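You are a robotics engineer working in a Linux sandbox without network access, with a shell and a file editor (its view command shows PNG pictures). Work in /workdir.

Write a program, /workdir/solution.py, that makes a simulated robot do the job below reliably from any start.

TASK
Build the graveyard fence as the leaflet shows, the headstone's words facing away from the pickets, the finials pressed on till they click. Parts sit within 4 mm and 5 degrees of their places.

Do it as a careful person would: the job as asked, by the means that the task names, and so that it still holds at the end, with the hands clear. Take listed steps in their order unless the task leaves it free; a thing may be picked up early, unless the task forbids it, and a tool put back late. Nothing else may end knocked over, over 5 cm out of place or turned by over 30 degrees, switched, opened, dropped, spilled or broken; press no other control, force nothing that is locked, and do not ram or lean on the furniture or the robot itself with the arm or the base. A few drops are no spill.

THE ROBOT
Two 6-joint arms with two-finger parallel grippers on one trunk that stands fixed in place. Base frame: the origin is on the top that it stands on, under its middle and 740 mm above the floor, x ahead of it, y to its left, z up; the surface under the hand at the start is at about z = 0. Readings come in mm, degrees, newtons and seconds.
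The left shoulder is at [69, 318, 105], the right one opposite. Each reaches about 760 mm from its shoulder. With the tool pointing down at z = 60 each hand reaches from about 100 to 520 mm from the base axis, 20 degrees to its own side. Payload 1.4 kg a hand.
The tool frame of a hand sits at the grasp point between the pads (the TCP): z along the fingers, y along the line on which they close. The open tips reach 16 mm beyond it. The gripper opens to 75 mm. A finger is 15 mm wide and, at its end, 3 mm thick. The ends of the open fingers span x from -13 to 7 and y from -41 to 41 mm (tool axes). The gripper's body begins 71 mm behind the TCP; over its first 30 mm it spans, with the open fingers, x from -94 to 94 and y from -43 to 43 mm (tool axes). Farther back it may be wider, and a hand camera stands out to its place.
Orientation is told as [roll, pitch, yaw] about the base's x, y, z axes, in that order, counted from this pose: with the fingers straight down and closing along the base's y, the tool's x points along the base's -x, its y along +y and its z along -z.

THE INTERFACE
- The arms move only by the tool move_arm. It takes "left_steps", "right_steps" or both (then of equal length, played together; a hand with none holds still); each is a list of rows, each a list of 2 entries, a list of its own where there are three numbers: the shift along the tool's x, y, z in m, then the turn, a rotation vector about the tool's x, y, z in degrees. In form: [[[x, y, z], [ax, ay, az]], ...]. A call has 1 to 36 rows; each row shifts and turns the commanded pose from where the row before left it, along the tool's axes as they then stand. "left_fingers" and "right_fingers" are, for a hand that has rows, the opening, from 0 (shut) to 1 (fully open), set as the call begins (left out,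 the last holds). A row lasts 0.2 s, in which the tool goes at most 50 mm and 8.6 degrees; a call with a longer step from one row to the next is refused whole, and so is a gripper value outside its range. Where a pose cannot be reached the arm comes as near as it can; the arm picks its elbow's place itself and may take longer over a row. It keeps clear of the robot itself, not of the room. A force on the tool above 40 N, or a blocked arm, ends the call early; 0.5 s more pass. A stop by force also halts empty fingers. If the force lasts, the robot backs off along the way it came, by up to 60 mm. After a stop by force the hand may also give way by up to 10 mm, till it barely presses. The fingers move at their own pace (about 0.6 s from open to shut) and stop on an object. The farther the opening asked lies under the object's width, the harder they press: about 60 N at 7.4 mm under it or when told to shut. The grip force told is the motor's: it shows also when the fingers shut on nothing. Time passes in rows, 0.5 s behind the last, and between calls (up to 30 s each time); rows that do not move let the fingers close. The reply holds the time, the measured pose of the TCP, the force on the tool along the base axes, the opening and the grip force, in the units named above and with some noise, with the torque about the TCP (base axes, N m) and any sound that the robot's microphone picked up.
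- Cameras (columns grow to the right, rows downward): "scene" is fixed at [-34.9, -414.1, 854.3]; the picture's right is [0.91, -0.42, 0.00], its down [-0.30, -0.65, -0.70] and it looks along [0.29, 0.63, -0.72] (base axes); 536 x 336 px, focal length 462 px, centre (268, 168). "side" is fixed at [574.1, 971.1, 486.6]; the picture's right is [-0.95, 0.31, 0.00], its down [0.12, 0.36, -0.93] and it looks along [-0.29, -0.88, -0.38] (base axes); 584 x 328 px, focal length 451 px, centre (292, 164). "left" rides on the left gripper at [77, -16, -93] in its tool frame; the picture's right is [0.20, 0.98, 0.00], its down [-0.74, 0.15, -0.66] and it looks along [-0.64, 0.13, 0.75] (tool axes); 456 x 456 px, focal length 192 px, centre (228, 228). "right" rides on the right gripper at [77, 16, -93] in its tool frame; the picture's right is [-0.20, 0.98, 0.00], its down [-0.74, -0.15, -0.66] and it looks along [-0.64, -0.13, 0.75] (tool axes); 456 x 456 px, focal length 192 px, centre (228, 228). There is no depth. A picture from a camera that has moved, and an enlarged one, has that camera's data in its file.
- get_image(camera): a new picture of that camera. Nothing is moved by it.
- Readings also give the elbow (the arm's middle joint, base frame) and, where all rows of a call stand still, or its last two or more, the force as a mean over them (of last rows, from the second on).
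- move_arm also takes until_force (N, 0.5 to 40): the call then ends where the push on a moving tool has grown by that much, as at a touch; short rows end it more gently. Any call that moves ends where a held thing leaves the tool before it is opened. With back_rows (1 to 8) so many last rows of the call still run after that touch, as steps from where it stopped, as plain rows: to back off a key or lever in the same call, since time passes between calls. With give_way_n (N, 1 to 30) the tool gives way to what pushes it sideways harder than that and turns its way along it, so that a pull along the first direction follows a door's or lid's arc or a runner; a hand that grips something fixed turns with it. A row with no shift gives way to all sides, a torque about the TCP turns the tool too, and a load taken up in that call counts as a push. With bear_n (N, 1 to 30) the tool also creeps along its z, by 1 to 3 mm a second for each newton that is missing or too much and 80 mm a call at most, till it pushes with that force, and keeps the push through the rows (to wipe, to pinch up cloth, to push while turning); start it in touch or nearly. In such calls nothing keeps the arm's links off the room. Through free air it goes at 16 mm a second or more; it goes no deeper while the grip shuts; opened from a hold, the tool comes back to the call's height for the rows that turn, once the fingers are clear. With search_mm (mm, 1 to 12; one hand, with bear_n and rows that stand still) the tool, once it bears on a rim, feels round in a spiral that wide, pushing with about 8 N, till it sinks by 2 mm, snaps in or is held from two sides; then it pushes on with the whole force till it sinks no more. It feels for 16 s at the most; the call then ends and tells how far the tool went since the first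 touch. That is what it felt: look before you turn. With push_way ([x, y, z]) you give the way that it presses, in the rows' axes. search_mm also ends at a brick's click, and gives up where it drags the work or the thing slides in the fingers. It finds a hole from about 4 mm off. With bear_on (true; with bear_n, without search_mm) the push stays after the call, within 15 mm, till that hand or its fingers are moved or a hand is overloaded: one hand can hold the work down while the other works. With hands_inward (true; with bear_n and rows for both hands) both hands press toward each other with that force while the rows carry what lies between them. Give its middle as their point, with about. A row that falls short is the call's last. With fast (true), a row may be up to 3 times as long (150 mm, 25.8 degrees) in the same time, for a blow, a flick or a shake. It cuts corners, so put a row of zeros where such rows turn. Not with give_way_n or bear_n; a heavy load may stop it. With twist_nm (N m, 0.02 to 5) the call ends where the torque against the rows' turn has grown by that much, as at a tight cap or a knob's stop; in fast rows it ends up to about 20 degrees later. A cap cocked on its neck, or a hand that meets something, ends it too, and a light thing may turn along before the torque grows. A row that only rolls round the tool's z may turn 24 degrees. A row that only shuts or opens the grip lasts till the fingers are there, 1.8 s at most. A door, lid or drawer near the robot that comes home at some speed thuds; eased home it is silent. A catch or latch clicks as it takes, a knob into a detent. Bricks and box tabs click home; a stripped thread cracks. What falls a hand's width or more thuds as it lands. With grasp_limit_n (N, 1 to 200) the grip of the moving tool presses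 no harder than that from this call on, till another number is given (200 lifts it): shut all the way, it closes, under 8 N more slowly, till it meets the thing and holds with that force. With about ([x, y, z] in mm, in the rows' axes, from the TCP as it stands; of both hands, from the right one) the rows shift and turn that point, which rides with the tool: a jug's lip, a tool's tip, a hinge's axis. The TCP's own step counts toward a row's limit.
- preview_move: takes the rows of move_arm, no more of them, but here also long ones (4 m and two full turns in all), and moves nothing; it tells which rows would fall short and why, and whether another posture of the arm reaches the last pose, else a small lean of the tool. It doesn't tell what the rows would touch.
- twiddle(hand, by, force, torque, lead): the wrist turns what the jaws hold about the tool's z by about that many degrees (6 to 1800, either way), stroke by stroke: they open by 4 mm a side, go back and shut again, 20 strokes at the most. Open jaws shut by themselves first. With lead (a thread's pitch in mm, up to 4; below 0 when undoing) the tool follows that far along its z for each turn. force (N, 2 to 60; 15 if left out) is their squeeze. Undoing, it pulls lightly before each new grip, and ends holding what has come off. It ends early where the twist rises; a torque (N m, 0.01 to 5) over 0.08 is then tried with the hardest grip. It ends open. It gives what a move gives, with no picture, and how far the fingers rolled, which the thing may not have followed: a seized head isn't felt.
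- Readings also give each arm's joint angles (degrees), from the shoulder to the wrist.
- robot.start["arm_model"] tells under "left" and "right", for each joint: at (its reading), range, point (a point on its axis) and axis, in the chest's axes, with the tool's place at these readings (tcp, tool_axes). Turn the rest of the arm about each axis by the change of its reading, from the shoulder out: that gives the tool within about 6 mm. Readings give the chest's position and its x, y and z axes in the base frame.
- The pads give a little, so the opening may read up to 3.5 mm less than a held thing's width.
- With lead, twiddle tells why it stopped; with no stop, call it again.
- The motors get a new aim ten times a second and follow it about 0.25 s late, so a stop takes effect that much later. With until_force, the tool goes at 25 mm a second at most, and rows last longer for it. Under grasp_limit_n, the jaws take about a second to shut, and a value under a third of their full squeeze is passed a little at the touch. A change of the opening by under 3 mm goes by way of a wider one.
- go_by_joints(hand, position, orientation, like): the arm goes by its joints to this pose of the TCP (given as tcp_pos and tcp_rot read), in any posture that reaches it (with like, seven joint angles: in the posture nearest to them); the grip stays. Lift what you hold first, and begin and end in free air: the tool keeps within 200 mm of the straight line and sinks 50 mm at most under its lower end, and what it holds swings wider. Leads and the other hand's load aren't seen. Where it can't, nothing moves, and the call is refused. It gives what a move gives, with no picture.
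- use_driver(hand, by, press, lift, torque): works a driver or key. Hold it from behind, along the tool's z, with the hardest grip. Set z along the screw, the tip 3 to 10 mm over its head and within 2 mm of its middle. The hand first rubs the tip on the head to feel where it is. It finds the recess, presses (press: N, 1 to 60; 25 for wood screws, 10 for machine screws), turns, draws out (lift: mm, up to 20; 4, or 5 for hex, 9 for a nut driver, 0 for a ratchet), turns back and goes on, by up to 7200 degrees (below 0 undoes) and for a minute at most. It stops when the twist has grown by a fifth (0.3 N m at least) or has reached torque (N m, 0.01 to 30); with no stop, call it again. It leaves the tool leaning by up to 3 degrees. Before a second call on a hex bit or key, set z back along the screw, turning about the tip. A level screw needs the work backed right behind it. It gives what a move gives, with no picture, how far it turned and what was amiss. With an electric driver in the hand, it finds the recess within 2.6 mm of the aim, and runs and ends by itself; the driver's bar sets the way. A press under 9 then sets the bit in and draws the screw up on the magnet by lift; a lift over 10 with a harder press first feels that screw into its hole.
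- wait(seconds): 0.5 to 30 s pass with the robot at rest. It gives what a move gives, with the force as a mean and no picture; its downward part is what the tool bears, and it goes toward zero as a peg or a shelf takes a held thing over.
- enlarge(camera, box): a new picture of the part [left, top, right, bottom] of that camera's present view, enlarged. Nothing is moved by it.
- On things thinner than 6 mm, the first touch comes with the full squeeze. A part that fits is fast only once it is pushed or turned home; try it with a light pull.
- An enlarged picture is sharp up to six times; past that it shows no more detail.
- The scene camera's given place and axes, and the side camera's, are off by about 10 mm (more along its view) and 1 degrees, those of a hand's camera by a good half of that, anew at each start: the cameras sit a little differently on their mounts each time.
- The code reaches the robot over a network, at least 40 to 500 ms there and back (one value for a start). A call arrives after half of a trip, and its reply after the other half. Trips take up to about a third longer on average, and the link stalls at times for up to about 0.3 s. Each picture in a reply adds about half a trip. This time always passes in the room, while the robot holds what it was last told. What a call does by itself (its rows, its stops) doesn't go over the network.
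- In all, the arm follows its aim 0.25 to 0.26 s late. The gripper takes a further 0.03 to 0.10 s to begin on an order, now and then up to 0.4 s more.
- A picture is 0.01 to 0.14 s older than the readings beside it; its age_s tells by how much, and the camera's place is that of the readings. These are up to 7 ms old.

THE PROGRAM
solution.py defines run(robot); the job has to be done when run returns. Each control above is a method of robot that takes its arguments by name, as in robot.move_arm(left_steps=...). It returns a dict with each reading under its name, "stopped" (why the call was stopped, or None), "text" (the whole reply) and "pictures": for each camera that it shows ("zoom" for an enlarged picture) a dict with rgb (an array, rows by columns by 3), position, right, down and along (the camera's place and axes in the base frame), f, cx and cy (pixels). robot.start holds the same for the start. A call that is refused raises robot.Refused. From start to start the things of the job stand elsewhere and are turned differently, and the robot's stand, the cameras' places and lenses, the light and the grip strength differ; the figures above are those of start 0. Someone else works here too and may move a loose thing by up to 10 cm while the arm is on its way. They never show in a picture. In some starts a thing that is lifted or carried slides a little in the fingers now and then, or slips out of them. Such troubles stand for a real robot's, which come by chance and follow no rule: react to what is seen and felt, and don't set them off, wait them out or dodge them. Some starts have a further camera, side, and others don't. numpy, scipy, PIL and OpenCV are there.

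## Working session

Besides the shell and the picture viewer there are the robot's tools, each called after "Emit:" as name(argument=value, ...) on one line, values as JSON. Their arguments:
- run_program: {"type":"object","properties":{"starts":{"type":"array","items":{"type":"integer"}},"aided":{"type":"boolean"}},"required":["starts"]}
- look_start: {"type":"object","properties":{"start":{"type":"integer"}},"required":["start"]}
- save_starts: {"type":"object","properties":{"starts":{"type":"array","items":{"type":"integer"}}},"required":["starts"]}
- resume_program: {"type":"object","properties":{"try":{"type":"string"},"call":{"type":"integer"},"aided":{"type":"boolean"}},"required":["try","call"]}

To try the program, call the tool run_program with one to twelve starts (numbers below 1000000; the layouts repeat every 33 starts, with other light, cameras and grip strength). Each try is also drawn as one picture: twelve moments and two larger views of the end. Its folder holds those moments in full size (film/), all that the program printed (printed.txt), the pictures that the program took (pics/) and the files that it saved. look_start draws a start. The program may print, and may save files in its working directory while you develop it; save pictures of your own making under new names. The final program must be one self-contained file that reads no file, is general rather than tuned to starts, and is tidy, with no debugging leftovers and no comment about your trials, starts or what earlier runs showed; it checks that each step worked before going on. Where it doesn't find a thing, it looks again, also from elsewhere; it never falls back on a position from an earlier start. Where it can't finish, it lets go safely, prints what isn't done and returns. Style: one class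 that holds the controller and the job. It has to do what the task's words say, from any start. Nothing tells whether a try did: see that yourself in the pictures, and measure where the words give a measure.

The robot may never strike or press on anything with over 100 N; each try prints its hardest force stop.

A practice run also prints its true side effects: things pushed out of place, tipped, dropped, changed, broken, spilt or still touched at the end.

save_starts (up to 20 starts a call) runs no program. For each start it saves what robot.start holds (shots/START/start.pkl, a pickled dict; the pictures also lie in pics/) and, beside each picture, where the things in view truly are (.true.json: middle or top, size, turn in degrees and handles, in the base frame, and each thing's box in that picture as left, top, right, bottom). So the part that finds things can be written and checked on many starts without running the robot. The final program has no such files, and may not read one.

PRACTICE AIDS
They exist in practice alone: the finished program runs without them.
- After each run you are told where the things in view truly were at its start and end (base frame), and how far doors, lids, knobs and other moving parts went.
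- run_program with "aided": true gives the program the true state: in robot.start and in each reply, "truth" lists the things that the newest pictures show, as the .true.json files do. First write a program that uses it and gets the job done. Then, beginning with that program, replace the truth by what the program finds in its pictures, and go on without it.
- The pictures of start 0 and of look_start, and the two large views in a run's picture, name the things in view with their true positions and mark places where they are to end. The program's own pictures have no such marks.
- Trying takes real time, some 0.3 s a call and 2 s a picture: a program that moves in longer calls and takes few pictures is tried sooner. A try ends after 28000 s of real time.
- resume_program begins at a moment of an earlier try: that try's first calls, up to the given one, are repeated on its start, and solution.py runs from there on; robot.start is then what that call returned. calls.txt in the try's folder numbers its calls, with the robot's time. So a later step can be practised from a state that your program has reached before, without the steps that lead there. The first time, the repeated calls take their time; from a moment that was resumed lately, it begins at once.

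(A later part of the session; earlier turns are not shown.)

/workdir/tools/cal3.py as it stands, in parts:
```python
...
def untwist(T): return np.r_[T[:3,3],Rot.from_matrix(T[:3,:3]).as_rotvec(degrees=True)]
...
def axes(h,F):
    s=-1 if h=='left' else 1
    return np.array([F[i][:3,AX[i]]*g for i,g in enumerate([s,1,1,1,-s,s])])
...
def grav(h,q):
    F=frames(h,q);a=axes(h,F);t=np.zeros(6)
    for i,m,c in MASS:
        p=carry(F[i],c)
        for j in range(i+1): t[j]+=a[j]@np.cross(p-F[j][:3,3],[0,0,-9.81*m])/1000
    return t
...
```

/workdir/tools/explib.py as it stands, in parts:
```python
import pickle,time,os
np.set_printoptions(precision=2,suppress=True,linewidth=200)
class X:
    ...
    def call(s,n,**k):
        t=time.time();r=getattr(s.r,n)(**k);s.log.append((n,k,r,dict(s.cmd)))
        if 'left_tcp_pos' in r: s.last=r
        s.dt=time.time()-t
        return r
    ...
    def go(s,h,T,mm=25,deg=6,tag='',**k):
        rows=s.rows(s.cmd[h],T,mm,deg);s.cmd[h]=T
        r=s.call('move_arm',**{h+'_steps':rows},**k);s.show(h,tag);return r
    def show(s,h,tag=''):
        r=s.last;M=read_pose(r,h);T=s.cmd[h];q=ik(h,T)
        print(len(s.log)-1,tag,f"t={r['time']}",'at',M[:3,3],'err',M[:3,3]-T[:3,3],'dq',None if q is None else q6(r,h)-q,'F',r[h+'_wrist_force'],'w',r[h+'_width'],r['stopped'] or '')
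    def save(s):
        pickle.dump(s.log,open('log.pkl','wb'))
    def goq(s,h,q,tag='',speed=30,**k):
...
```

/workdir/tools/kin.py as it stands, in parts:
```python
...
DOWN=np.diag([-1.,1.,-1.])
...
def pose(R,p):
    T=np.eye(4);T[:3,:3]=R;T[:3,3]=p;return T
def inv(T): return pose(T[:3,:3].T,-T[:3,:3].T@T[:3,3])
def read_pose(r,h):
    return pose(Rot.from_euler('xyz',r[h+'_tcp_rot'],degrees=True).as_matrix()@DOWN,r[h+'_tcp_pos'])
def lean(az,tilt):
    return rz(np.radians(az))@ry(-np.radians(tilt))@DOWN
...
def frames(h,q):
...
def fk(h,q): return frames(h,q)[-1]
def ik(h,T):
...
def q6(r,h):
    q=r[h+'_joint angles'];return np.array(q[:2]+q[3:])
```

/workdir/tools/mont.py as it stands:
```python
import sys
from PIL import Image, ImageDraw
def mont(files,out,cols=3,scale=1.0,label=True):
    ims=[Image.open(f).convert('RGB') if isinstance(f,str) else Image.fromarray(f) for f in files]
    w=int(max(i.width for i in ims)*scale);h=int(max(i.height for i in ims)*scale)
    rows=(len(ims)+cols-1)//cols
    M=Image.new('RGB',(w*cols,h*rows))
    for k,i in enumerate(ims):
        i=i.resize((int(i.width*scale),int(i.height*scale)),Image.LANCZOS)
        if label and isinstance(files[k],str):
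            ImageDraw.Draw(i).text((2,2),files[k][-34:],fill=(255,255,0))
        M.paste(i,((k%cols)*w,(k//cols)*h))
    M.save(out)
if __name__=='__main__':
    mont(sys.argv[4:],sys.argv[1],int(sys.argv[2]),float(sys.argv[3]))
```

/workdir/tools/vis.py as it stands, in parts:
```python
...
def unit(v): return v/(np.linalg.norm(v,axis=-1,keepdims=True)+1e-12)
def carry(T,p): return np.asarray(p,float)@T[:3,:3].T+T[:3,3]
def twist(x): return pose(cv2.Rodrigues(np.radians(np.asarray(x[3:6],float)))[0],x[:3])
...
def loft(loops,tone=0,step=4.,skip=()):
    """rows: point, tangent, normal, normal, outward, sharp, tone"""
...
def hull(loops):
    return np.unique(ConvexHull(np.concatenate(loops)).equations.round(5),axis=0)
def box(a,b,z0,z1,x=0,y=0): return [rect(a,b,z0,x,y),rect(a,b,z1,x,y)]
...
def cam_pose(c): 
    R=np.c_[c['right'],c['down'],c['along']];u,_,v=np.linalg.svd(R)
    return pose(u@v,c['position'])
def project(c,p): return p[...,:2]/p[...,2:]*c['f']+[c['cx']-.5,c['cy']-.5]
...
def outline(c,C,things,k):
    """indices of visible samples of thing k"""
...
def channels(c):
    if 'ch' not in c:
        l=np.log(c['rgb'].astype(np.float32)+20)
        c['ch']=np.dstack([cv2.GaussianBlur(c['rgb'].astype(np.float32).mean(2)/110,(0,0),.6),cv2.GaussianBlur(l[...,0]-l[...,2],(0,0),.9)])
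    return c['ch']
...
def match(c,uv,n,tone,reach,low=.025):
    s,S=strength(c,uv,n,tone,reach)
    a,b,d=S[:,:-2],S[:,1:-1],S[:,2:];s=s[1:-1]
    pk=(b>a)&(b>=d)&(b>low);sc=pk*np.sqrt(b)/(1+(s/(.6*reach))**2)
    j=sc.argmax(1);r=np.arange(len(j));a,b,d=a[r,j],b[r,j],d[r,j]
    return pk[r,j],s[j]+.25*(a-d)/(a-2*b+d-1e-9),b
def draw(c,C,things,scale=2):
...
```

```bash
cd /workdir/tools && cat > cal4.py <<'E'
from cal3 import *
log=pickle.load(open('../runs/005_start2/log.pkl','rb'))
X=inv(read_pose(log[-2][2],'left'))@cam_pose(log[-1][2]['pictures']['left']);print(untwist(X))
for h in('right','left'):
    A=[]
    for s in range(40):
        d=pickle.load(open(f'../shots/{s}/start.pkl','rb'));A.append(untwist(inv(fk(h,np.delete(d['arm_model'][h]['at'],2)))@cam_pose(d['pictures'][h])))
    print(h,np.median(A,0),np.std(A,0),np.min(A,0),np.max(A,0))
with np.printoptions(precision=4):print(X)
X0=X
for run in sys.argv[1:]:
    V=pickle.load(open(f'../v/poses_{run}.pkl','rb'));h='left'
    Q=np.array([ik(h,v['told']@inv(X0)) for v in V]);G=np.array([grav(h,q) for q in Q]);dirn=np.sign(Q-np.r_[Q[:1],Q[:-1]])
    print('creep',((Q-[q6(v['read'],h) for v in V])*dirn).mean(0),'left',((Q-[ik(h,v['cmd']) for v in V])*dirn).mean(0),((Q-[ik(h,v['cmd']) for v in V])*dirn).std(0))
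    def res(x):
        Xc=X0@twist(x[:6]);dq=x[6:12]+x[12:18]*G+x[18:24]*np.tanh(G/.05)+x[24:30]*dirn+x[30:36]*(Q-Q.mean(0))/100
        return np.array([untwist(inv(twist(x[36:42])@fk(h,q)@Xc)@v['C'])*[1,1,1,4,4,4] for q,v in zip(Q+dq,V)])
    for name,on in[('sag+dir',np.r_[:18,24:30]),('+bt',np.r_[:18,24:30,36:39]),('+brot',np.r_[:18,24:30,36:42]),('+gain',np.r_[:18,24:42])]:
        def full(y): x=np.zeros(42);x[on]=y;return x
        r=least_squares(lambda y:np.r_[res(full(y)).ravel(),y*.03],np.zeros(len(on)),loss='soft_l1');x=full(r.x)
        print(name,res(x).std(0)/[1,1,1,4,4,4])
        if name in('sag+dir','+brot'):print(x.reshape(-1,6)[[0,1,2,4,6]])
E
python3 cal4.py 006_start2 006_start11
```

```text
[ 77.91 -15.69 -93.57 -34.32 -27.92  74.64]
right [ 77.49  16.08 -92.38 -29.51 -36.25  96.81] [1.25 1.18 0.42 0.05 0.07 0.04] [ 74.08  14.   -92.74 -29.63 -36.37  96.73] [ 79.3   17.87 -90.06 -29.39 -36.1   96.89]
left [ 77.38 -16.   -93.37 -34.34 -27.98  74.7 ] [0.59 0.6  0.13 0.05 0.07 0.04] [ 76.56 -16.99 -93.59 -34.48 -28.11  74.61] [ 79.11 -15.17 -92.8  -34.25 -27.84  74.77]
[[  0.2041  -0.7388  -0.6423  77.9149]
 [  0.9789   0.1542   0.1337 -15.6866]
 [  0.0002  -0.6561   0.7547 -93.5704]
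 [  0.       0.       0.       1.    ]]
creep [0.08 0.04 0.03 0.14 0.38 0.78] left [-0.34 -0.61 -0.68 -1.   -1.1  -1.18] [0.39 0.32 0.64 0.7  0.62 0.4 ]
sag+dir [1.12 1.38 1.08 0.34 0.19 0.17]
[[ 0.41 -2.14 20.42  0.3   0.52  0.  ]
 [-2.32  0.95 -0.82  2.1  -3.2  -2.15]
 [-0.    0.06  0.01  0.29  0.27  0.  ]
 [-0.21 -0.06  0.06 -0.08 -0.15 -0.17]
 [ 0.    0.    0.    0.    0.    0.  ]]
+bt [0.39 0.4  0.56 0.11 0.12 0.07]
+brot [0.25 0.24 0.47 0.09 0.09 0.06]
[[-0.04 -0.25 19.34  0.31  0.82 -0.33]
 [-2.29  0.23 -1.74  2.93 -3.16 -0.92]
 [ 0.    0.05  0.2   0.05  0.84  0.  ]
 [-0.16 -0.06 -0.01 -0.03 -0.12 -0.15]
 [ 2.17  6.08 -6.48  0.33 -0.48 -1.58]]
+gain [0.22 0.23 0.4  0.09 0.09 0.06]
creep [0.06 0.07 0.05 0.08 0.28 0.56] left [-0.31 -0.45 -0.67 -1.32 -1.05 -1.25] [0.49 0.28 0.59 0.63 0.53 0.58]
sag+dir [0.76 1.37 1.58 0.38 0.28 0.21]
[[ 0.12  1.27 -5.47 -0.27 -0.51 -0.1 ]
 [ 1.27 -1.34 -4.64 -2.45  0.86 -0.05]
 [-0.    0.11  1.15  0.7  -1.11 -0.  ]
 [-0.02 -0.04 -0.01 -0.07 -0.09 -0.17]
 [ 0.    0.    0.    0.    0.    0.  ]]
+bt [0.62 0.54 0.55 0.14 0.17 0.17]
+brot [0.41 0.32 0.36 0.07 0.09 0.07]
[[ 0.52 -2.43 -2.26 -0.39 -0.56  0.02]
 [ 0.01  0.71 -2.62 -0.56 -0.38 -0.92]
 [-0.    0.06  0.43  0.02  1.46 -0.  ]
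 [-0.14 -0.06 -0.03 -0.06 -0.12 -0.2 ]
 [-0.04 -0.39 -3.   -0.1  -1.34  0.15]]
+gain [0.38 0.3  0.3  0.07 0.08 0.07]
```

```bash
cd /workdir && sed -i 's/^import pickle,time,os/import pickle,time,os,builtins\nLOG=open("dbg.txt","w")\ndef print(*a): builtins.print(*a,file=LOG,flush=True)/' tools/explib.py && cat >> tools/explib.py <<'E'
def play(s,h,qs,tag='',**k):
    Ts=[s.cmd[h]]+[fk(h,q) for q in qs];D=[inv(a)@b for a,b in zip(Ts,Ts[1:])]
    rows=[[(d[:3,3]/1000).tolist(),Rot.from_matrix(d[:3,:3]).as_rotvec(degrees=True).tolist()] for d in D]
    s.cmd[h]=Ts[-1];r=s.call('move_arm',**{h+'_steps':rows},**k)
    if r['stopped']: print(r['stopped'])
    return r
E
cat > exp.py <<'E'
def run(robot):
    x=X(robot);h='left'
    x.go(h,pose(lean(0,30),[420,280,260]))
    x.goq(h,ik(h,pose(lean(-40,20),[330,100,220])))
    x.goq(h,ik(h,pose(lean(-60,-10),[260,60,120])))
    for w in(1,.5,.2,0):
        x.go(h,x.cmd[h],left_fingers=w);x.go(h,x.cmd[h]);x.call('get_image',camera=h);x.call('enlarge',camera=h,box=[130,150,330,350])
    x.go(h,pose(lean(-40,30),[300,100,170]),left_fingers=.5)
    rng=np.random.default_rng(0)
    band=np.array([.5,1.1,.9,1.3,1.3,1.2])
    def rep(tag,q):
        m=q6(x.last,h);print(tag,'e',m-q,'mm',read_pose(x.last,h)[:3,3]-fk(h,q)[:3,3],'cmd-m',ik(h,x.cmd[h])-m)
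    for t in range(9):
        q=ik(h,pose(lean(rng.uniform(-40,0),rng.uniform(20,45)),[rng.uniform(240,300),rng.uniform(20,180),rng.uniform(130,200)]))
        x.goq(h,q+0,speed=20);rep('go',q)
        if t%3==0:
            b=band*.7;prev=None
            for i in range(6):
                m=q6(x.last,h);e=q-m
                if prev is not None: b=np.where((np.sign(e)==np.sign(prev))&(np.abs(prev)>.1),b+np.minimum(np.abs(e),.4),b)
                c=np.where(np.abs(e)>.1,q+np.sign(e)*b,m);prev=e;c0=ik(h,x.cmd[h])
                play(x,h,[(c0+c)/2,c,c]);rep('  A',q)
        else:
            c=q.copy()
            for i in range(3):
                n=14 if t%3==1 else 26
                A=np.linspace(2.2 if t%3==1 else 1.6,.5,n)
                sg=[(-1)**k for k in range(n)] if t%3==1 else [(-1)**(k//2) for k in range(n)]
                play(x,h,[c+a*g*band*[1,1,-1,.9,.8,.6] for a,g in zip(A,sg)]+[c],fast=True);rep('  B%d'%(t%3),q)
                c+=q-q6(x.last,h)
    x.save()
E
cat tools/kin.py tools/explib.py exp.py > solution.py
```

```text
(no output)
```

Emit:
run_program(starts=[11], aided=true)

```text
start 11: the program ran to its end; ended at 139 s after 65 calls; force stops 0; side effects: none; picture: runs/007_start11/film.png
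truly, at the start (base frame, mm): short picket middle [222.0, 353.0, 74.0], turned -90.0 degrees; tall picket middle [278.0, 353.0, 89.0], turned -90.0 degrees; tall picket middle [278.0, 297.0, 89.0], turned -81.0 degrees; short picket middle [222.0, 297.0, 74.0], turned -90.0 degrees; fence cross rail middle [398.0, 77.0, 6.0], turned 88.0 degrees; small headstone middle [330.0, -85.0, 44.0], turned -90.0 degrees; finial middle [102.0, 82.0, 24.0], turned 153.0 degrees; finial middle [145.0, 149.0, 24.0], turned -49.0 degrees; finial middle [189.0, -85.0, 24.0], turned 129.0 degrees; finial middle [240.0, -125.0, 24.0], turned 25.0 degrees; bat head middle [312.0, -223.0, 25.0], turned -150.0 degrees; right bat wing middle [234.0, -277.0, 8.0], turned 180.0 degrees; bat body middle [257.0, -435.0, 42.0], turned 180.0 degrees; bat leaflet middle [614.0, -435.0, 133.0], turned -90.0 degrees; fence leaflet middle [583.0, 40.0, 133.0], turned -82.0 degrees
truly, at the end (base frame, mm): short picket middle [222.0, 353.0, 74.0], turned -90.0 degrees; tall picket middle [278.0, 353.0, 89.0], turned -90.0 degrees; tall picket middle [278.0, 297.0, 89.0], turned -81.0 degrees; short picket middle [222.0, 297.0, 74.0], turned -90.0 degrees; fence cross rail middle [398.0, 77.0, 6.0], turned 88.0 degrees; small headstone middle [330.0, -85.0, 44.0], turned -90.0 degrees; finial middle [102.0, 82.0, 24.0], turned 153.0 degrees; finial middle [145.0, 149.0, 24.0], turned -49.0 degrees; finial middle [189.0, -85.0, 24.0], turned 129.0 degrees; finial middle [240.0, -125.0, 24.0], turned 25.0 degrees; bat head middle [312.0, -223.0, 25.0], turned -150.0 degrees; right bat wing middle [234.0, -277.0, 8.0], turned 180.0 degrees; bat body middle [257.0, -435.0, 42.0], turned 180.0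 degrees; bat leaflet middle [614.0, -435.0, 133.0], turned -90.0 degrees; fence leaflet middle [583.0, 40.0, 133.0], turned -82.0 degrees
```

```bash
cd /workdir && R=$(ls -d runs/*|tail -1); grep -v "^[0-9]" $R/dbg.txt; python3 tools/mont.py v/a.png 4 1 $(ls $R/pics/*zoom.png)
```

```text
go e [-0.92 -3.    2.72 -3.73 -1.29 -2.16] mm [2.94 0.26 5.27] cmd-m [ 0.92  3.   -2.72  3.73  1.29  2.16]
  A e [-0.82 -2.1   1.82 -2.03  0.41  0.44] mm [4.74 3.16 3.77] cmd-m [ 1.17  2.87 -2.45  2.94  0.5   0.4 ]
  A e [-0.22 -1.5   1.22 -1.33  0.41  0.34] mm [1.74 1.86 3.07] cmd-m [ 0.97  2.67 -2.25  2.64 -1.32 -1.18]
  A e [-0.02 -1.1   0.82 -0.93  0.01 -0.26] mm [0.24 0.96 2.77] cmd-m [ 1.    2.67 -2.25  2.64 -1.32 -0.92]
  A e [-0.42 -0.7   0.42 -0.63  0.01  0.74] mm [2.24 0.76 1.77] cmd-m [ 0.4   2.67 -2.25  2.74  0.    0.44]
  A e [-0.12 -0.4   0.02 -0.33  0.01 -0.16] mm [1.04 0.06 1.97] cmd-m [ 1.12  2.77 -2.25  2.84  0.   -1.02]
  A e [-0.02  0.2   0.12  0.07  0.11  0.74] mm [ 0.04  0.26 -1.53] cmd-m [ 1.14  2.56 -0.1   2.77 -0.1   0.44]
go e [-0.7  -0.93 -0.04  0.7  -1.2   1.14] mm [-2.77  2.72  2.94] cmd-m [ 0.7   0.93  0.04 -0.7   1.2  -1.14]
  B1 e [-1.1  -1.63  1.06 -0.6  -0.2   0.44] mm [1.03 6.02 2.64] cmd-m [ 1.1   1.63 -1.06  0.6   0.2  -0.44]
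  B1 e [ 0.1  -0.23  0.86 -0.6   0.2   0.04] mm [-0.27  0.62 -2.56] cmd-m [ 0.99  1.86 -1.93  1.19  0.   -0.48]
  B1 e [-0.1  -0.03 -0.04 -0.5  -0.   -0.16] mm [ 1.73 -1.18  0.44] cmd-m [ 1.09  1.89 -1.89  1.69  0.   -0.32]
go e [-1.43 -2.9   2.9  -3.75  1.34 -0.47] mm [11.56  6.53  5.82] cmd-m [ 1.43  2.9  -2.9   3.75 -1.34  0.47]
  B2 e [-1.13 -1.9   1.5  -1.45  0.04  0.13] mm [4.56 5.23 4.32] cmd-m [ 1.13  1.9  -1.5   1.45 -0.04 -0.13]
  B2 e [ 0.07  0.1   0.1   0.05 -0.16 -0.07] mm [-0.74 -0.47 -1.18] cmd-m [ 1.06  1.79 -1.61  1.4   0.11 -0.06]
  B2 e [-0.03  0.1  -0.2  -0.05  0.04  0.03] mm [ 0.56 -0.47  0.72] cmd-m [ 1.09  1.69 -1.41  1.44  0.07 -0.08]
go e [-0.96 -0.89  0.39  1.67  0.7   2.21] mm [-0.99  9.95 -1.09] cmd-m [ 0.96  0.89 -0.39 -1.67 -0.7  -2.21]
  A e [-0.76 -0.99  0.69 -1.13  0.1   0.21] mm [3.91 2.35 3.11] cmd-m [ 1.11  1.76 -1.32  0.22 -1.01 -1.05]
  A e [-0.66 -0.99  0.69 -1.13 -0.2  -0.09] mm [2.91 1.45 2.81] cmd-m [ 1.41  2.16 -1.72  2.04 -0.82 -0.96]
  A e [-0.36 -0.99  0.69 -1.13  0.   -0.19] mm [1.91 0.85 3.11] cmd-m [ 1.51  2.56 -2.12  2.44  1.01  0.1 ]
  A e [ 0.34 -0.29  0.59 -1.03  0.    0.81] mm [-0.59 -2.95 -0.19] cmd-m [ 1.17  2.26 -2.42  2.74  0.    0.24]
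  A e [-2.16 -0.19  0.29 -1.03  0.1  -0.29] mm [10.81  6.45  1.21] cmd-m [ 0.65  2.46 -2.52  3.14 -0.1  -0.76]
  A e [ 0.14  0.01 -0.01 -0.63 -0.1   0.61] mm [ 0.51 -3.05  0.71] cmd-m [ 1.37  2.45 -2.5   3.14 -0.92  0.44]
go e [-0.98 -2.64  2.54 -4.2   0.87  1.97] mm [8.16 1.15 3.02] cmd-m [ 0.98  2.64 -2.54  4.2  -0.87 -1.97]
  B1 e [-1.28 -1.64  1.44 -2.1  -0.33  0.27] mm [4.66 3.25 2.02] cmd-m [ 1.28  1.64 -1.44  2.1   0.33 -0.27]
  B1 e [-0.08 -0.04  0.14 -0.3  -0.03 -0.13] mm [ 0.76 -0.15 -0.28] cmd-m [ 1.37  1.68 -1.58  2.39  0.36 -0.14]
  B1 e [ 0.22 -0.04  0.14  0.3  -0.03 -0.03] mm [-1.84  0.05 -0.88] cmd-m [ 1.15  1.72 -1.72  2.09  0.39 -0.1 ]
go e [-1.44 -1.08  0.28  1.4  -2.13 -0.85] mm [-4.75  5.91 -1.13] cmd-m [ 1.44  1.08 -0.28 -1.4   2.13  0.85]
  B2 e [-1.04 -1.88  1.68 -1.5  -0.43  0.25] mm [0.95 4.51 0.87] cmd-m [ 1.04  1.88 -1.68  1.5   0.43 -0.25]
  B2 e [-0.14  0.32 -0.02 -0.3   0.07  0.15] mm [ 1.85 -0.49 -0.23] cmd-m [ 1.18  1.56 -1.66  1.81  0.36 -0.4 ]
  B2 e [-0.14 -0.28  0.18 -0.1  -0.03 -0.05] mm [0.05 0.31 0.27] cmd-m [ 1.32  1.84 -1.84  1.91  0.39 -0.35]
go e [-1.43 -2.68  2.89 -4.5  -1.3  -1.7 ] mm [ 5.99 -0.84  0.53] cmd-m [ 1.43  2.68 -2.89  4.5   1.3   1.7 ]
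  A e [-1.23 -1.98  2.29 -2.3  -0.3   0.4 ] mm [ 2.59  3.16 -2.17] cmd-m [ 1.58  2.75 -2.92  3.21  1.21  0.44]
  A e [-0.73 -1.58  2.09 -2.1   0.2   0.1 ] mm [ 2.69  2.66 -2.27] cmd-m [ 1.48  2.75 -3.12  3.41  1.   -0.94]
  A e [-0.43 -0.98  1.59 -1.7  -0.4   0.2 ] mm [ 0.79 -0.24 -2.97] cmd-m [ 1.58  2.55 -3.02  3.41 -0.81 -0.1 ]
  A e [ 0.37 -0.58  0.99 -1.1   0.4   0.1 ] mm [ 0.09 -0.74 -1.67] cmd-m [ 1.18  2.55 -2.82  3.21  0.8  -1.04]
  A e [-2.33 -0.08  0.69 -0.8  -0.7   0.2 ] mm [ 5.89  4.96 -2.47] cmd-m [ 0.78  2.45 -2.92  3.31 -0.51 -0.1 ]
  A e [ 0.37 -1.58  0.59 -0.6   0.2  -0.  ] mm [-1.51  0.26  4.13] cmd-m [ 1.18  1.5  -3.22  3.51  1.   -1.04]
go e [-1.81 -1.04  0.92  0.34  0.43  2.19] mm [-1.17  9.35 -1.25] cmd-m [ 1.81  1.04 -0.92 -0.34 -0.43 -2.19]
  B1 e [-1.51 -1.94  1.82 -1.36 -0.77  0.49] mm [ 0.03  5.25 -0.65] cmd-m [ 1.51  1.94 -1.82  1.36  0.77 -0.49]
  B1 e [ 0.09  0.16  0.42 -1.06  0.03  0.09] mm [ 2.13 -1.75 -1.85] cmd-m [ 1.42  1.77 -2.25  2.42  0.75 -0.58]
  B1 e [-0.11  0.06 -0.48 -0.06 -0.07 -0.21] mm [ 2.23 -0.65  2.95] cmd-m [ 1.53  1.71 -1.77  2.47  0.82 -0.37]
go e [-1.28 -2.6   2.69 -3.55 -1.4  -1.26] mm [3.94 1.13 1.99] cmd-m [ 1.28  2.6  -2.69  3.55  1.4   1.26]
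  B2 e [-1.08 -1.4   1.39 -1.75  0.    0.24] mm [4.54 3.33 1.39] cmd-m [ 1.08  1.4  -1.39  1.75 -0.   -0.24]
  B2 e [ 0.02 -0.2   0.09 -0.05 -0.1  -0.06] mm [-0.16 -0.17  0.69] cmd-m [ 1.07  1.59 -1.48  1.81  0.09 -0.19]
  B2 e [ 0.02  0.3  -0.11 -0.05  0.    0.04] mm [ 0.44 -0.57 -0.81] cmd-m [ 1.05  1.29 -1.38  1.86  0.09 -0.23]
```

View /workdir/v/a.png

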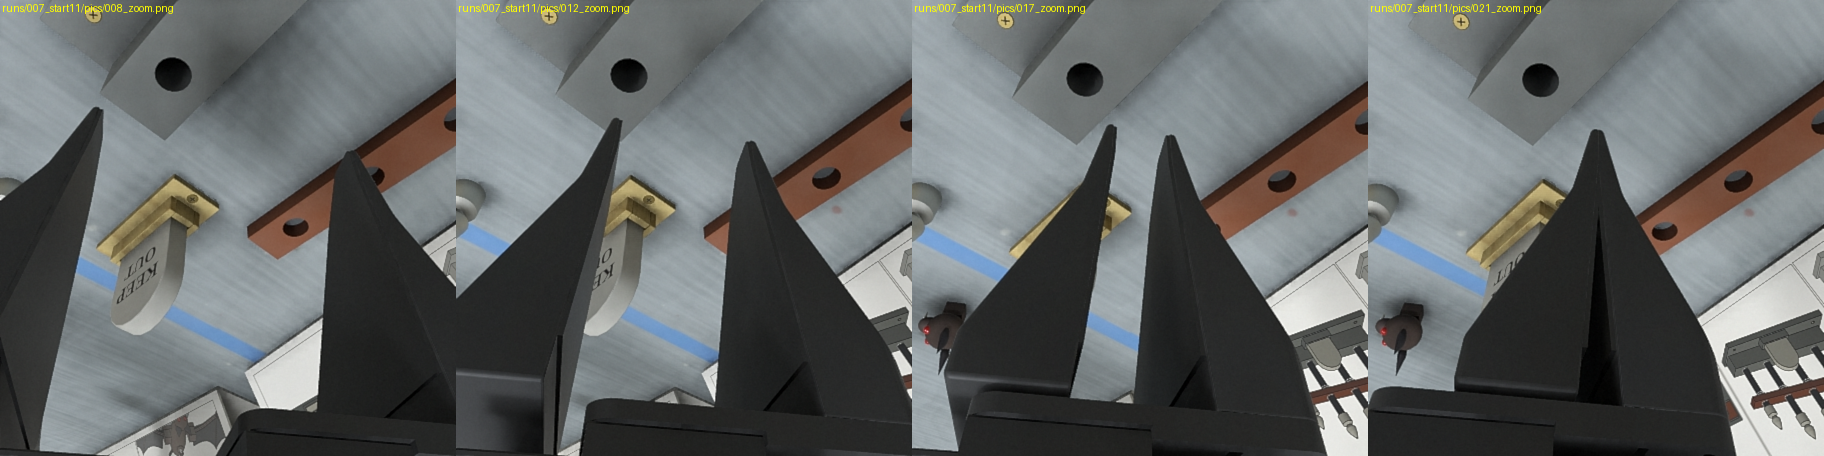

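```bash
cd /workdir && R=$(ls -d runs/*|tail -1); head -13 $R/dbg.txt | cut -c1-200; cd tools; cat > cal5.py <<'E'
from cal3 import *
def jac(h,q):
    F=frames(h,q);a=axes(h,F);p=F[-1][:3,3]
    return np.array([np.r_[np.cross(a[j],p-F[j][:3,3])/1000,a[j]] for j in range(6)]).T
if __name__=='__main__':
  log=pickle.load(open('../runs/007_start11/log.pkl','rb'))
  print(ik('left',log[3][3]['left']));print([l for l in log[3][2]['text'].split('\n') if 'right' not in l])
  for run in('005_start2','006_start2','006_start11'):
    log=pickle.load(open(f'../runs/{run}/log.pkl','rb'));A=[];B=[]
    for n,k,r,cmd in log:
        if n=='move_arm':
            q=q6(r,'left');A.append(ik('left',cmd['left'])-q);B.append(jac('left',q).T@np.r_[r['left_wrist_force'],r['left_ft_torque']])
    A=np.radians(A);B=np.array(B);K=-(A*B).sum(0)/(A*A).sum(0);print(run,K,np.degrees((B/K+A).std(0)),np.degrees((B/K+A).mean(0)))
E
python3 cal5.py
```

```text
1  t=1.8 at [413.8 279.7 247.4] err [ -6.2  -0.3 -12.6] dq [-0.23  0.8   1.09  1.56 -0.92 -0.55] F [0.1, 0.4, 0.0] w 74.9 
2  t=4.0 at [338.5  98.5 229.3] err [ 8.5 -1.5  9.3] dq [-0.46 -0.18 -1.52 -1.05  0.54  0.52] F [0.0, 0.4, 0.7] w 74.9 
3  t=5.7 at [267.5  53.8 131.2] err [ 7.5 -6.2 11.2] dq [-1.13 -2.64 -0.27 -2.4  -1.08  1.15] F [0.3, 0.3, 0.5] w 74.9 
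4  t=6.5 at [267.5  54.7 131.3] err [ 7.5 -5.3 11.3] dq [-1.03 -2.64 -0.27 -2.2  -0.88  1.15] F [-0.5, -0.4, 1.0] w 74.9 
5  t=7.3 at [267.4  54.8 131.2] err [ 7.4 -5.2 11.2] dq [-1.03 -2.64 -0.17 -2.2  -0.88  1.15] F [0.2, 0.7, 0.0] w 74.9 
8  t=8.7 at [267.6  55.1 131.1] err [ 7.6 -4.9 11.1] dq [-1.13 -2.64 -0.17 -2.2  -0.88  1.05] F [-1.2, -0.2, 0.0] w 38.0 
9  t=9.5 at [267.5  55.1 131. ] err [ 7.5 -4.9 11. ] dq [-1.13 -2.64 -0.17 -2.2  -0.88  1.05] F [-0.7, 0.1, 0.4] w 38.0 
12  t=10.9 at [266.4  56.  131.1] err [ 6.4 -4.  11.1] dq [-1.03 -2.54 -0.17 -1.9  -0.88  0.95] F [-0.7, 1.4, 0.3] w 14.9 
13  t=11.7 at [266.4  56.  131.1] err [ 6.4 -4.  11.1] dq [-1.03 -2.54 -0.17 -1.9  -0.88  0.95] F [-0.7, 0.5, -0.2] w 14.9 
16  t=13.1 at [266.7  56.2 131. ] err [ 6.7 -3.8 11. ] dq [-1.13 -2.54 -0.17 -1.9  -0.88  0.75] F [-0.4, -1.1, 0.1] w 0.0 
17  t=13.9 at [266.7  56.3 131. ] err [ 6.7 -3.7 11. ] dq [-1.13 -2.54 -0.17 -1.9  -0.88  0.75] F [-0.6, 0.3, 1.1] w 0.0 
20  t=16.6 at [299.  105.8 172.4] err [-1.   5.8  2.4] dq [-0.67 -1.08  0.49  0.39 -0.09 -0.4 ] F [1.7, -0.6, 1.9] w 38.0 
21  t=18.2 at [245.4  22.9 192.2] err [2.94 0.26 5.27] dq [-0.92 -3.    2.72 -3.73 -1.29 -2.16] F [-1.0, 2.0, -1.4] w 38.0 
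[52.03 28.14 73.07 88.7  91.38 -7.85]
['time: 5.7', 'left_tcp_pos: [267.5, 53.8, 131.2]', 'left_tcp_rot: [-0.2, 4.6, -57.6]', 'left_wrist_force: [0.3, 0.3, 0.5]', 'left_ft_torque: [-0.06, 0.0, 0.05]', 'left_width: 74.9', 'left_finger_force: 0.0', 'left_joint angles: [50.9, 25.5, 0.0, 72.8, 86.3, 90.3, -6.7]', 'left_elbow: [144.1, 196.0, 343.0]', 'left hand out of reach, approached as far as the arm can: row 5 (row 5: joint 4 at its end (1 is at the shoulder); short by 7.0 mm and 2.0 degrees)', "left joints allow a turn about the tool's z of: [110.0, -130.0]", 'chest position: [-0.0, 0.1, 105.1]', 'chest axes: [[1.0, 0.0, 0.0], [0.0, 1.0, 0.0], [0.0, 0.0, 1.0]]']
005_start2 [ 13.76 -11.34  51.33 -19.4   -2.74   3.21] [0.66 1.17 0.25 0.98 1.88 0.62] [ 0.04 -0.21 -0.01 -0.2   0.11  0.02]
006_start2 [10.4  -5.81 33.19 -3.74 -0.85  0.44] [1.13 2.48 0.51 5.06 8.55 8.34] [ 0.08 -0.47  0.05 -1.27 -0.8  -1.77]
006_start11 [11.   -4.7  32.1  -3.32 -1.31  0.56] [0.87 2.96 0.47 5.28 5.61 6.27] [ 0.22 -0.15  0.02 -1.02 -0.3  -1.92]
```

```bash
cd /workdir/tools; cat > cal6.py <<'E'
from cal5 import *
for run in('005_start2','006_start2','006_start11'):
    log=pickle.load(open(f'../runs/{run}/log.pkl','rb'));A=[];B=[];J=[]
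    for n,k,r,cmd in log:
        if n=='move_arm':
            q=q6(r,'left');A.append(np.radians(ik('left',cmd['left'])-q));J.append(jac('left',q));B.append(np.r_[r['left_wrist_force'],r['left_ft_torque']])
    A,B,J=map(np.array,(A,B,J));W=np.array([1,1,1,25,25,25])
    def f(x):
        S=np.r_[1,1,1,[x[7]]*3];Js=J*S[:,None]
        return ((-np.linalg.solve(Js@Js.transpose(0,2,1)+x[6]**2*np.eye(6),Js@(A*x[:6])[...,None])[...,0]*S-B)*W)
    r=least_squares(lambda x:f(x).ravel(),[80,80,80,10,10,10,.05,1],loss='soft_l1');print(run,r.x,f(r.x).std(0),(B*W).std(0))
E
python3 cal6.py
cat > cal7.py <<'E'
from cal3 import *
from mont import mont
X0={'left':twist([77.4,-16,-93,-34.34,-27.98,74.7]),'right':twist([77.4,16,-93,-29.51,-36.25,96.81])}
ZS=[16,13,8,0,-6,-14,-24,-36,-48]
F=np.array([[5,-4,0,2.5],[6,-8,0,3],[6,-10.5,0,4],[6.5,-13,0,5.5],[7,-16,0,7],[7,-20,.5,10.5],[8,-27,1,15],[8,-38,1.5,20],[9,-55,2,25]],float)
def finger(F,s):
    L=[]
    for z,(a,b,i,o) in list(zip(ZS,F))[::-1]:
        l=np.array([[a,i,z],[a,o,z],[b,o,z],[b,i,z]])*[1,s,1];L.append(l[::s])
    e=loft(L,1,2.,skip=range(len(L)-1));e[:,15]=0
    return e,L
def pts(F0,F,s):
    # samples at fixed fractions
    L0=np.array(finger(F0,s)[1]);e=finger(F0,s)[0];L=np.array(finger(F,s)[1]);out=[]
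    segs=[((len(L)-1,j),(len(L)-1,(j+1)%4)) for j in range(4)]+[((i,j),(i+1,j)) for i in range(len(L)-1) for j in range(4)]
    for a,b in segs:
        n=max(1,int(np.linalg.norm(L0[a]-L0[b])/2+.537));t=((np.arange(n)+.5)/n)[:,None];out.append(L[a]+t*(L[b]-L[a]))
    return np.concatenate(out)
V=[]
for s in range(40):
    d=pickle.load(open(f'../shots/{s}/start.pkl','rb'))
    for h in X0: V.append(dict(h=h,X=X0[h],cs=[(d['pictures'][h],d[h+'_width'])],s=s))
log=pickle.load(open('../runs/007_start11/log.pkl','rb'))
for n,k,r,cmd in log[1:]:
    if n=='move_arm':w=r['left_width']
    elif w>5: V[22]['cs'].append((list(r['pictures'].values())[0],w))
def things(sh,w): return {s:[sh[s],pose(np.eye(3),[0,s*w/2,0])] for s in(-1,1)}
def shapes(F): 
    out={}
    for s in(-1,1):
        e,L=finger(F,s);out[s]=dict(edges=e,solids=[hull(L[i:i+2]) for i in range(len(L)-1)]+[hull(box(105,60,-100,-58,-45))])
    return out
sh=shapes(F)
for v in V:
    c,w=v['cs'][0];th=things(sh,w);o=[outline(c,v['X'],th,s) for s in th];P=np.concatenate([carry(th[s][1],sh[s]['edges'][x[0],:3]) for s,x in zip(th,o)]);n=np.concatenate([x[2] for x in o])
    g=cv2.GaussianBlur(np.log(channels(c)[...,0]+.1),(0,0),2);G=np.dstack([cv2.Sobel(g,-1,1,0),cv2.Sobel(g,-1,0,1)])/8
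    S=np.stack(np.meshgrid(np.arange(-9,9.1,1),np.arange(-9,9.1,1),np.arange(-30,30.1,2)),-1).reshape(-1,3)
    u=project(c,carry(inv(v['X']),P)[None]-S[:,None]).round().astype(int).clip(0,455)
    sc=np.tanh((G[u[...,1],u[...,0]]*n).sum(-1)/.1).mean(1);v['X']=v['X']@pose(np.eye(3),S[sc.argmax()])
for it,reach in enumerate((6,6,5,5,4,4,3,3,3,2,2,2,2,2,2)):
    sh=shapes(F);nd=F.size;dP={s:np.stack([(pts(F,F+np.eye(nd)[i].reshape(F.shape),s)-sh[s]['edges'][:,:3]) for i in range(nd)],2) for s in sh}
    N=nd+6*len(V);A=np.zeros((N,N));g=np.zeros(N);A[:nd,:nd]+=np.eye(nd)*1;res=[]
    for vi,v in enumerate(V):
        ix=np.r_[:nd,nd+6*vi:nd+6*vi+6];W=1/np.array([3,3,9,.5,.5,.5])**2;A[ix[nd:],ix[nd:]]+=W;g[ix[nd:]]-=W*untwist(inv(X0[v['h']])@v['X'])
        for c,w in v['cs']:
            th=things(sh,w)
            for k in th:
                i,uv,n,tone=outline(c,v['X'],th,k);ok,s,b=match(c,uv,n,tone,reach);i,uv,n,s,b=i[ok],uv[ok],n[ok],s[ok],b[ok]
                M=inv(v['X'])@th[k][1];p=carry(M,sh[k]['edges'][i,:3]);gp=c['f']/p[:,2:]*np.c_[n,-(n*p[:,:2]).sum(1)/p[:,2]]
                J=np.c_[np.einsum('ni,nid->nd',gp@M[:3,:3],dP[k][i]),-gp,-np.radians(np.cross(p,gp))]
                wt=4*np.minimum(b/.1,1)/(1+(s/(reach/5))**2);A[np.ix_(ix,ix)]+=J.T@(J*wt[:,None]);g[ix]+=J.T@(wt*s);res.append(s)
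    x=np.linalg.solve(A,g);F=F+x[:nd].reshape(F.shape)
    for vi,v in enumerate(V): v['X']=v['X']@twist(x[nd+6*vi:][:6])
print(np.median(np.abs(np.concatenate(res))));print(np.c_[ZS,F])
for h in X0:
    E=np.array([untwist(inv(X0[h])@v['X']) for v in V if v['h']==h]);print(h,E.mean(0),E.std(0),np.abs(E).max(0))
for i in(4,22):print(untwist(inv(X0['left'])@V[i]['X']))
mont([draw(c,V[22]['X'],things(sh,w),1.4) for c,w in (V[22]['cs'][0],V[22]['cs'][2],V[22]['cs'][6])],'../v/a.png',3)
E
time python3 cal7.py
```

```text
005_start2 [50740.31 12369.89 -6516.84 27175.73 51958.27 61197.64 37303.95   248.68] [1.18 0.99 1.47 0.47 0.55 0.47] [1.18 0.99 1.47 0.56 0.58 0.72]
006_start2 [10748.22 -9350.36  2706.5  45186.09 29174.49 11987.25 25458.08  -167.38] [1.2  0.8  1.7  0.63 0.59 0.55] [1.2  0.8  1.7  1.1  1.15 0.87]
006_start11 [79.54 66.54 85.47  8.95 -2.49 -8.9   0.4  -0.  ] [0.64 0.56 1.15 1.01 1.31 0.88] [1.11 0.76 1.69 1.01 1.31 0.88]
0.06128717213869095
[[ 16.     2.67  -4.69   1.04   4.43]
 [ 13.     6.17  -5.22   0.01   2.91]
 [  8.     6.32 -10.22   0.11   3.74]
 [  0.     6.26 -17.16   0.08   5.21]
 [ -6.     6.17 -22.68   0.47   6.31]
 [-14.     6.45 -29.99   0.98   7.73]
 [-24.     6.39 -39.18   1.62  12.03]
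 [-36.     6.36 -49.58   2.25  17.07]
 [-48.     6.33 -58.34   3.    22.14]]
left [-0.09 -0.2  -1.22 -0.    0.1  -0.  ] [3.42 3.25 7.08 0.34 0.3  0.37] [ 7.65  8.73 18.47  1.04  0.75  0.9 ]
right [ 0.62  0.61 -3.21 -0.03  0.07  0.04] [3.65 2.57 6.64 0.3  0.29 0.3 ] [10.09  6.86 14.85  0.66  0.94  0.82]
[ 2.17  0.3  18.47  0.24  0.24  0.59]
[ 0.62 -1.78 -3.64 -0.48 -0.54 -0.02]
real	0m14.537s
user	0m13.948s
sys	0m0.737s
```

View /workdir/v/a.png

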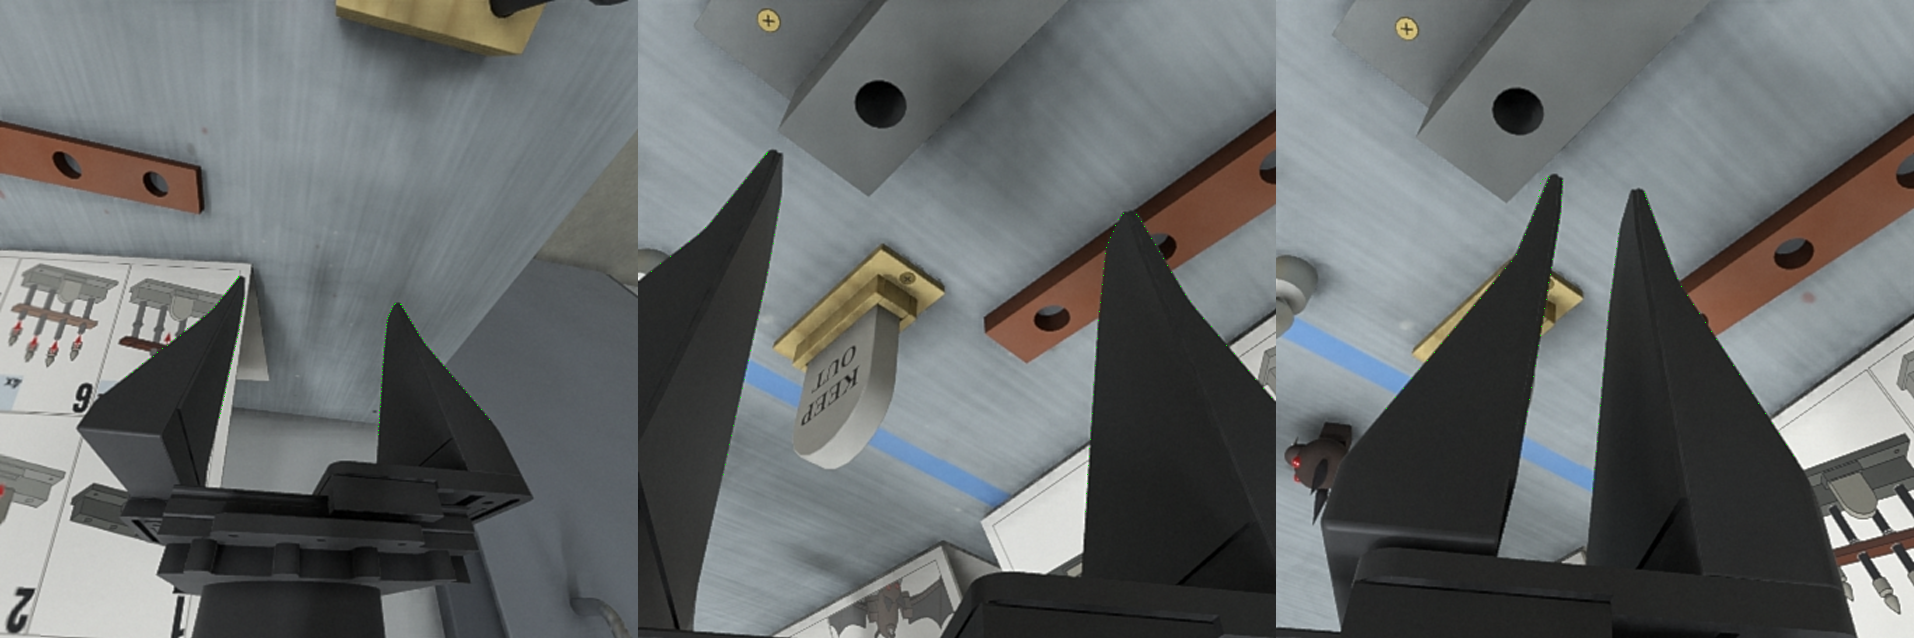

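```bash
cd /workdir/tools; python3 - <<'E'
from cal3 import *
from mont import mont
def tri(obs):
    A=0;b=0
    for s,uv in obs:
        c=pickle.load(open(f'../shots/{s}/start.pkl','rb'))['pictures']['scene'];C=cam_pose(c);d=unit(C[:3,:3]@[(uv[0]-c['cx'])/c['f'],(uv[1]-c['cy'])/c['f'],1]);M=np.eye(3)-np.outer(d,d);A=A+M;b=b+M@C[:3,3]
    return np.linalg.solve(A,b)
print(tri([(1,(201,286)),(4,(233,283)),(14,(366,181))]),tri([(1,(92,197)),(4,(136,194)),(14,(469,58))]),tri([(1,(82,120)),(4,(138,122)),(3,(200,58)),(8,(138,58))]))
E
cd ..; cat > exp.py <<'E'
def jac(h,q):
    s=-1 if h=='left' else 1
    F=frames(h,q);a=np.array([F[i][:3,[2,1,1,1,2,0][i]]*g for i,g in enumerate([s,1,1,1,-s,s])]);p=F[-1][:3,3]
    return np.array([np.r_[np.cross(a[j],p-F[j][:3,3])/1000,a[j]] for j in range(6)]).T
def extra(r): return [l for l in r['text'].split('\n') if not l.startswith(('left_','right_','chest','time','left joints allow'))]
def run(robot):
    x=X(robot);h='left'
    x.go(h,pose(lean(0,30),[420,280,260]))
    x.goq(h,ik(h,pose(lean(-50,30),[300,60,230])))
    def prev(T):
        q=ik(h,T)
        if q is None: return 'noik'
        q0=ik(h,x.cmd[h]);Ts=[fk(h,q0+(q-q0)*i/20) for i in range(21)];D=[inv(a)@b for a,b in zip(Ts,Ts[1:])]
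        r=robot.preview_move(left_steps=[[(d[:3,3]/1000).tolist(),Rot.from_matrix(d[:3,:3]).as_rotvec(degrees=True).tolist()] for d in D])
        return q,r['text'][:230],list(r)
    for az,t,p in[(-90,30,(62,-96,20)),(-130,30,(62,-96,20)),(-90,30,(75,-158,20)),(-130,30,(75,-158,20)),(-120,30,(75,-33,20)),(-110,30,(36,95,20)),(-170,30,(24,169,20)),(-90,30,(180,250,20)),(90,30,(158,343,20)),(0,35,(256,290,130)),(0,45,(256,290,130)),(0,35,(222,297,125)),(-40,35,(222,297,125)),(-40,0,(300,100,165)),(-40,0,(300,100,160))]:
        print(az,t,p,prev(pose(lean(az,t),p)))
    T=pose(lean(-50,30),[262,60,90])
    r=x.call('go_by_joints',hand=h,position=list(T[:3,3]),orientation=list(Rot.from_matrix(T[:3,:3]@DOWN).as_euler('xyz',degrees=True)));x.cmd[h]=T;x.show(h,'gbj');print(extra(r))
    band=np.array([.5,1.1,.9,1.3,1.3,1.2])*[1,1,-1,.9,.8,.6];q=ik(h,T)
    for i in range(2):
        play(x,h,[q+a*(-1)**(k//2)*band for k,a in enumerate(np.linspace(1.5,.5,16))]+[q],left_fingers=0);x.show(h,'dith')
    T=pose(lean(-50,30),[256,66,60]);x.go(h,T,mm=5);q=ik(h,T);K=np.array([80,80,80,10,10,10.])
    for F in(4,8,12,18,24,12,0):
        c0=ik(h,x.cmd[h]);c=q+np.degrees(jac(h,q).T@[0,0,-F,0,0,0]/K)
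        r=play(x,h,[c0+(c-c0)*t for t in(.33,.66,1)]+[c+a*(-1)**(k//2)*band for k,a in enumerate(np.linspace(1.5,.5,16))]+[c]);x.show(h,f'F{F}')
        m=q6(r,h);print('    tau/N',jac(h,m).T@[0,0,-10,0,0,0],r['left_ft_torque'],extra(r));x.call('get_image',camera=h)
    x.go(h,pose(lean(-50,30),[262,60,120]))
    x.save()
E
cat tools/kin.py tools/explib.py exp.py > solution.py
```

```text
[ 5.26  2.96 48.28] [-163.28   -7.74  539.61] [-131.85  -11.29  690.41]
```

Emit:
run_program(starts=[11], aided=true)

```text
start 11: the program ran to its end; ended at 52 s after 36 calls; force stops 0; side effects: none; picture: runs/008_start11/film.png
truly, at the start (base frame, mm): short picket middle [222.0, 353.0, 74.0], turned -90.0 degrees; tall picket middle [278.0, 353.0, 89.0], turned -90.0 degrees; tall picket middle [278.0, 297.0, 89.0], turned -81.0 degrees; short picket middle [222.0, 297.0, 74.0], turned -90.0 degrees; fence cross rail middle [398.0, 77.0, 6.0], turned 88.0 degrees; small headstone middle [330.0, -85.0, 44.0], turned -90.0 degrees; finial middle [102.0, 82.0, 24.0], turned 153.0 degrees; finial middle [145.0, 149.0, 24.0], turned -49.0 degrees; finial middle [189.0, -85.0, 24.0], turned 129.0 degrees; finial middle [240.0, -125.0, 24.0], turned 25.0 degrees; bat head middle [312.0, -223.0, 25.0], turned -150.0 degrees; right bat wing middle [234.0, -277.0, 8.0], turned 180.0 degrees; bat body middle [257.0, -435.0, 42.0], turned 180.0 degrees; bat leaflet middle [614.0, -435.0, 133.0], turned -90.0 degrees; fence leaflet middle [583.0, 40.0, 133.0], turned -82.0 degrees
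truly, at the end (base frame, mm): short picket middle [222.0, 353.0, 74.0], turned -90.0 degrees; tall picket middle [278.0, 353.0, 89.0], turned -90.0 degrees; tall picket middle [278.0, 297.0, 89.0], turned -81.0 degrees; short picket middle [222.0, 297.0, 74.0], turned -90.0 degrees; fence cross rail middle [398.0, 77.0, 6.0], turned 88.0 degrees; small headstone middle [330.0, -85.0, 44.0], turned -90.0 degrees; finial middle [102.0, 82.0, 24.0], turned 153.0 degrees; finial middle [145.0, 149.0, 24.0], turned -49.0 degrees; finial middle [189.0, -85.0, 24.0], turned 129.0 degrees; finial middle [240.0, -125.0, 24.0], turned 25.0 degrees; bat head middle [312.0, -223.0, 25.0], turned -150.0 degrees; right bat wing middle [234.0, -277.0, 8.0], turned 180.0 degrees; bat body middle [257.0, -435.0, 42.0], turned 180.0 degrees; bat leaflet middle [614.0, -435.0, 133.0], turned -90.0 degrees; fence leaflet middle [583.0, 40.0, 133.0], turned -82.0 degrees
```

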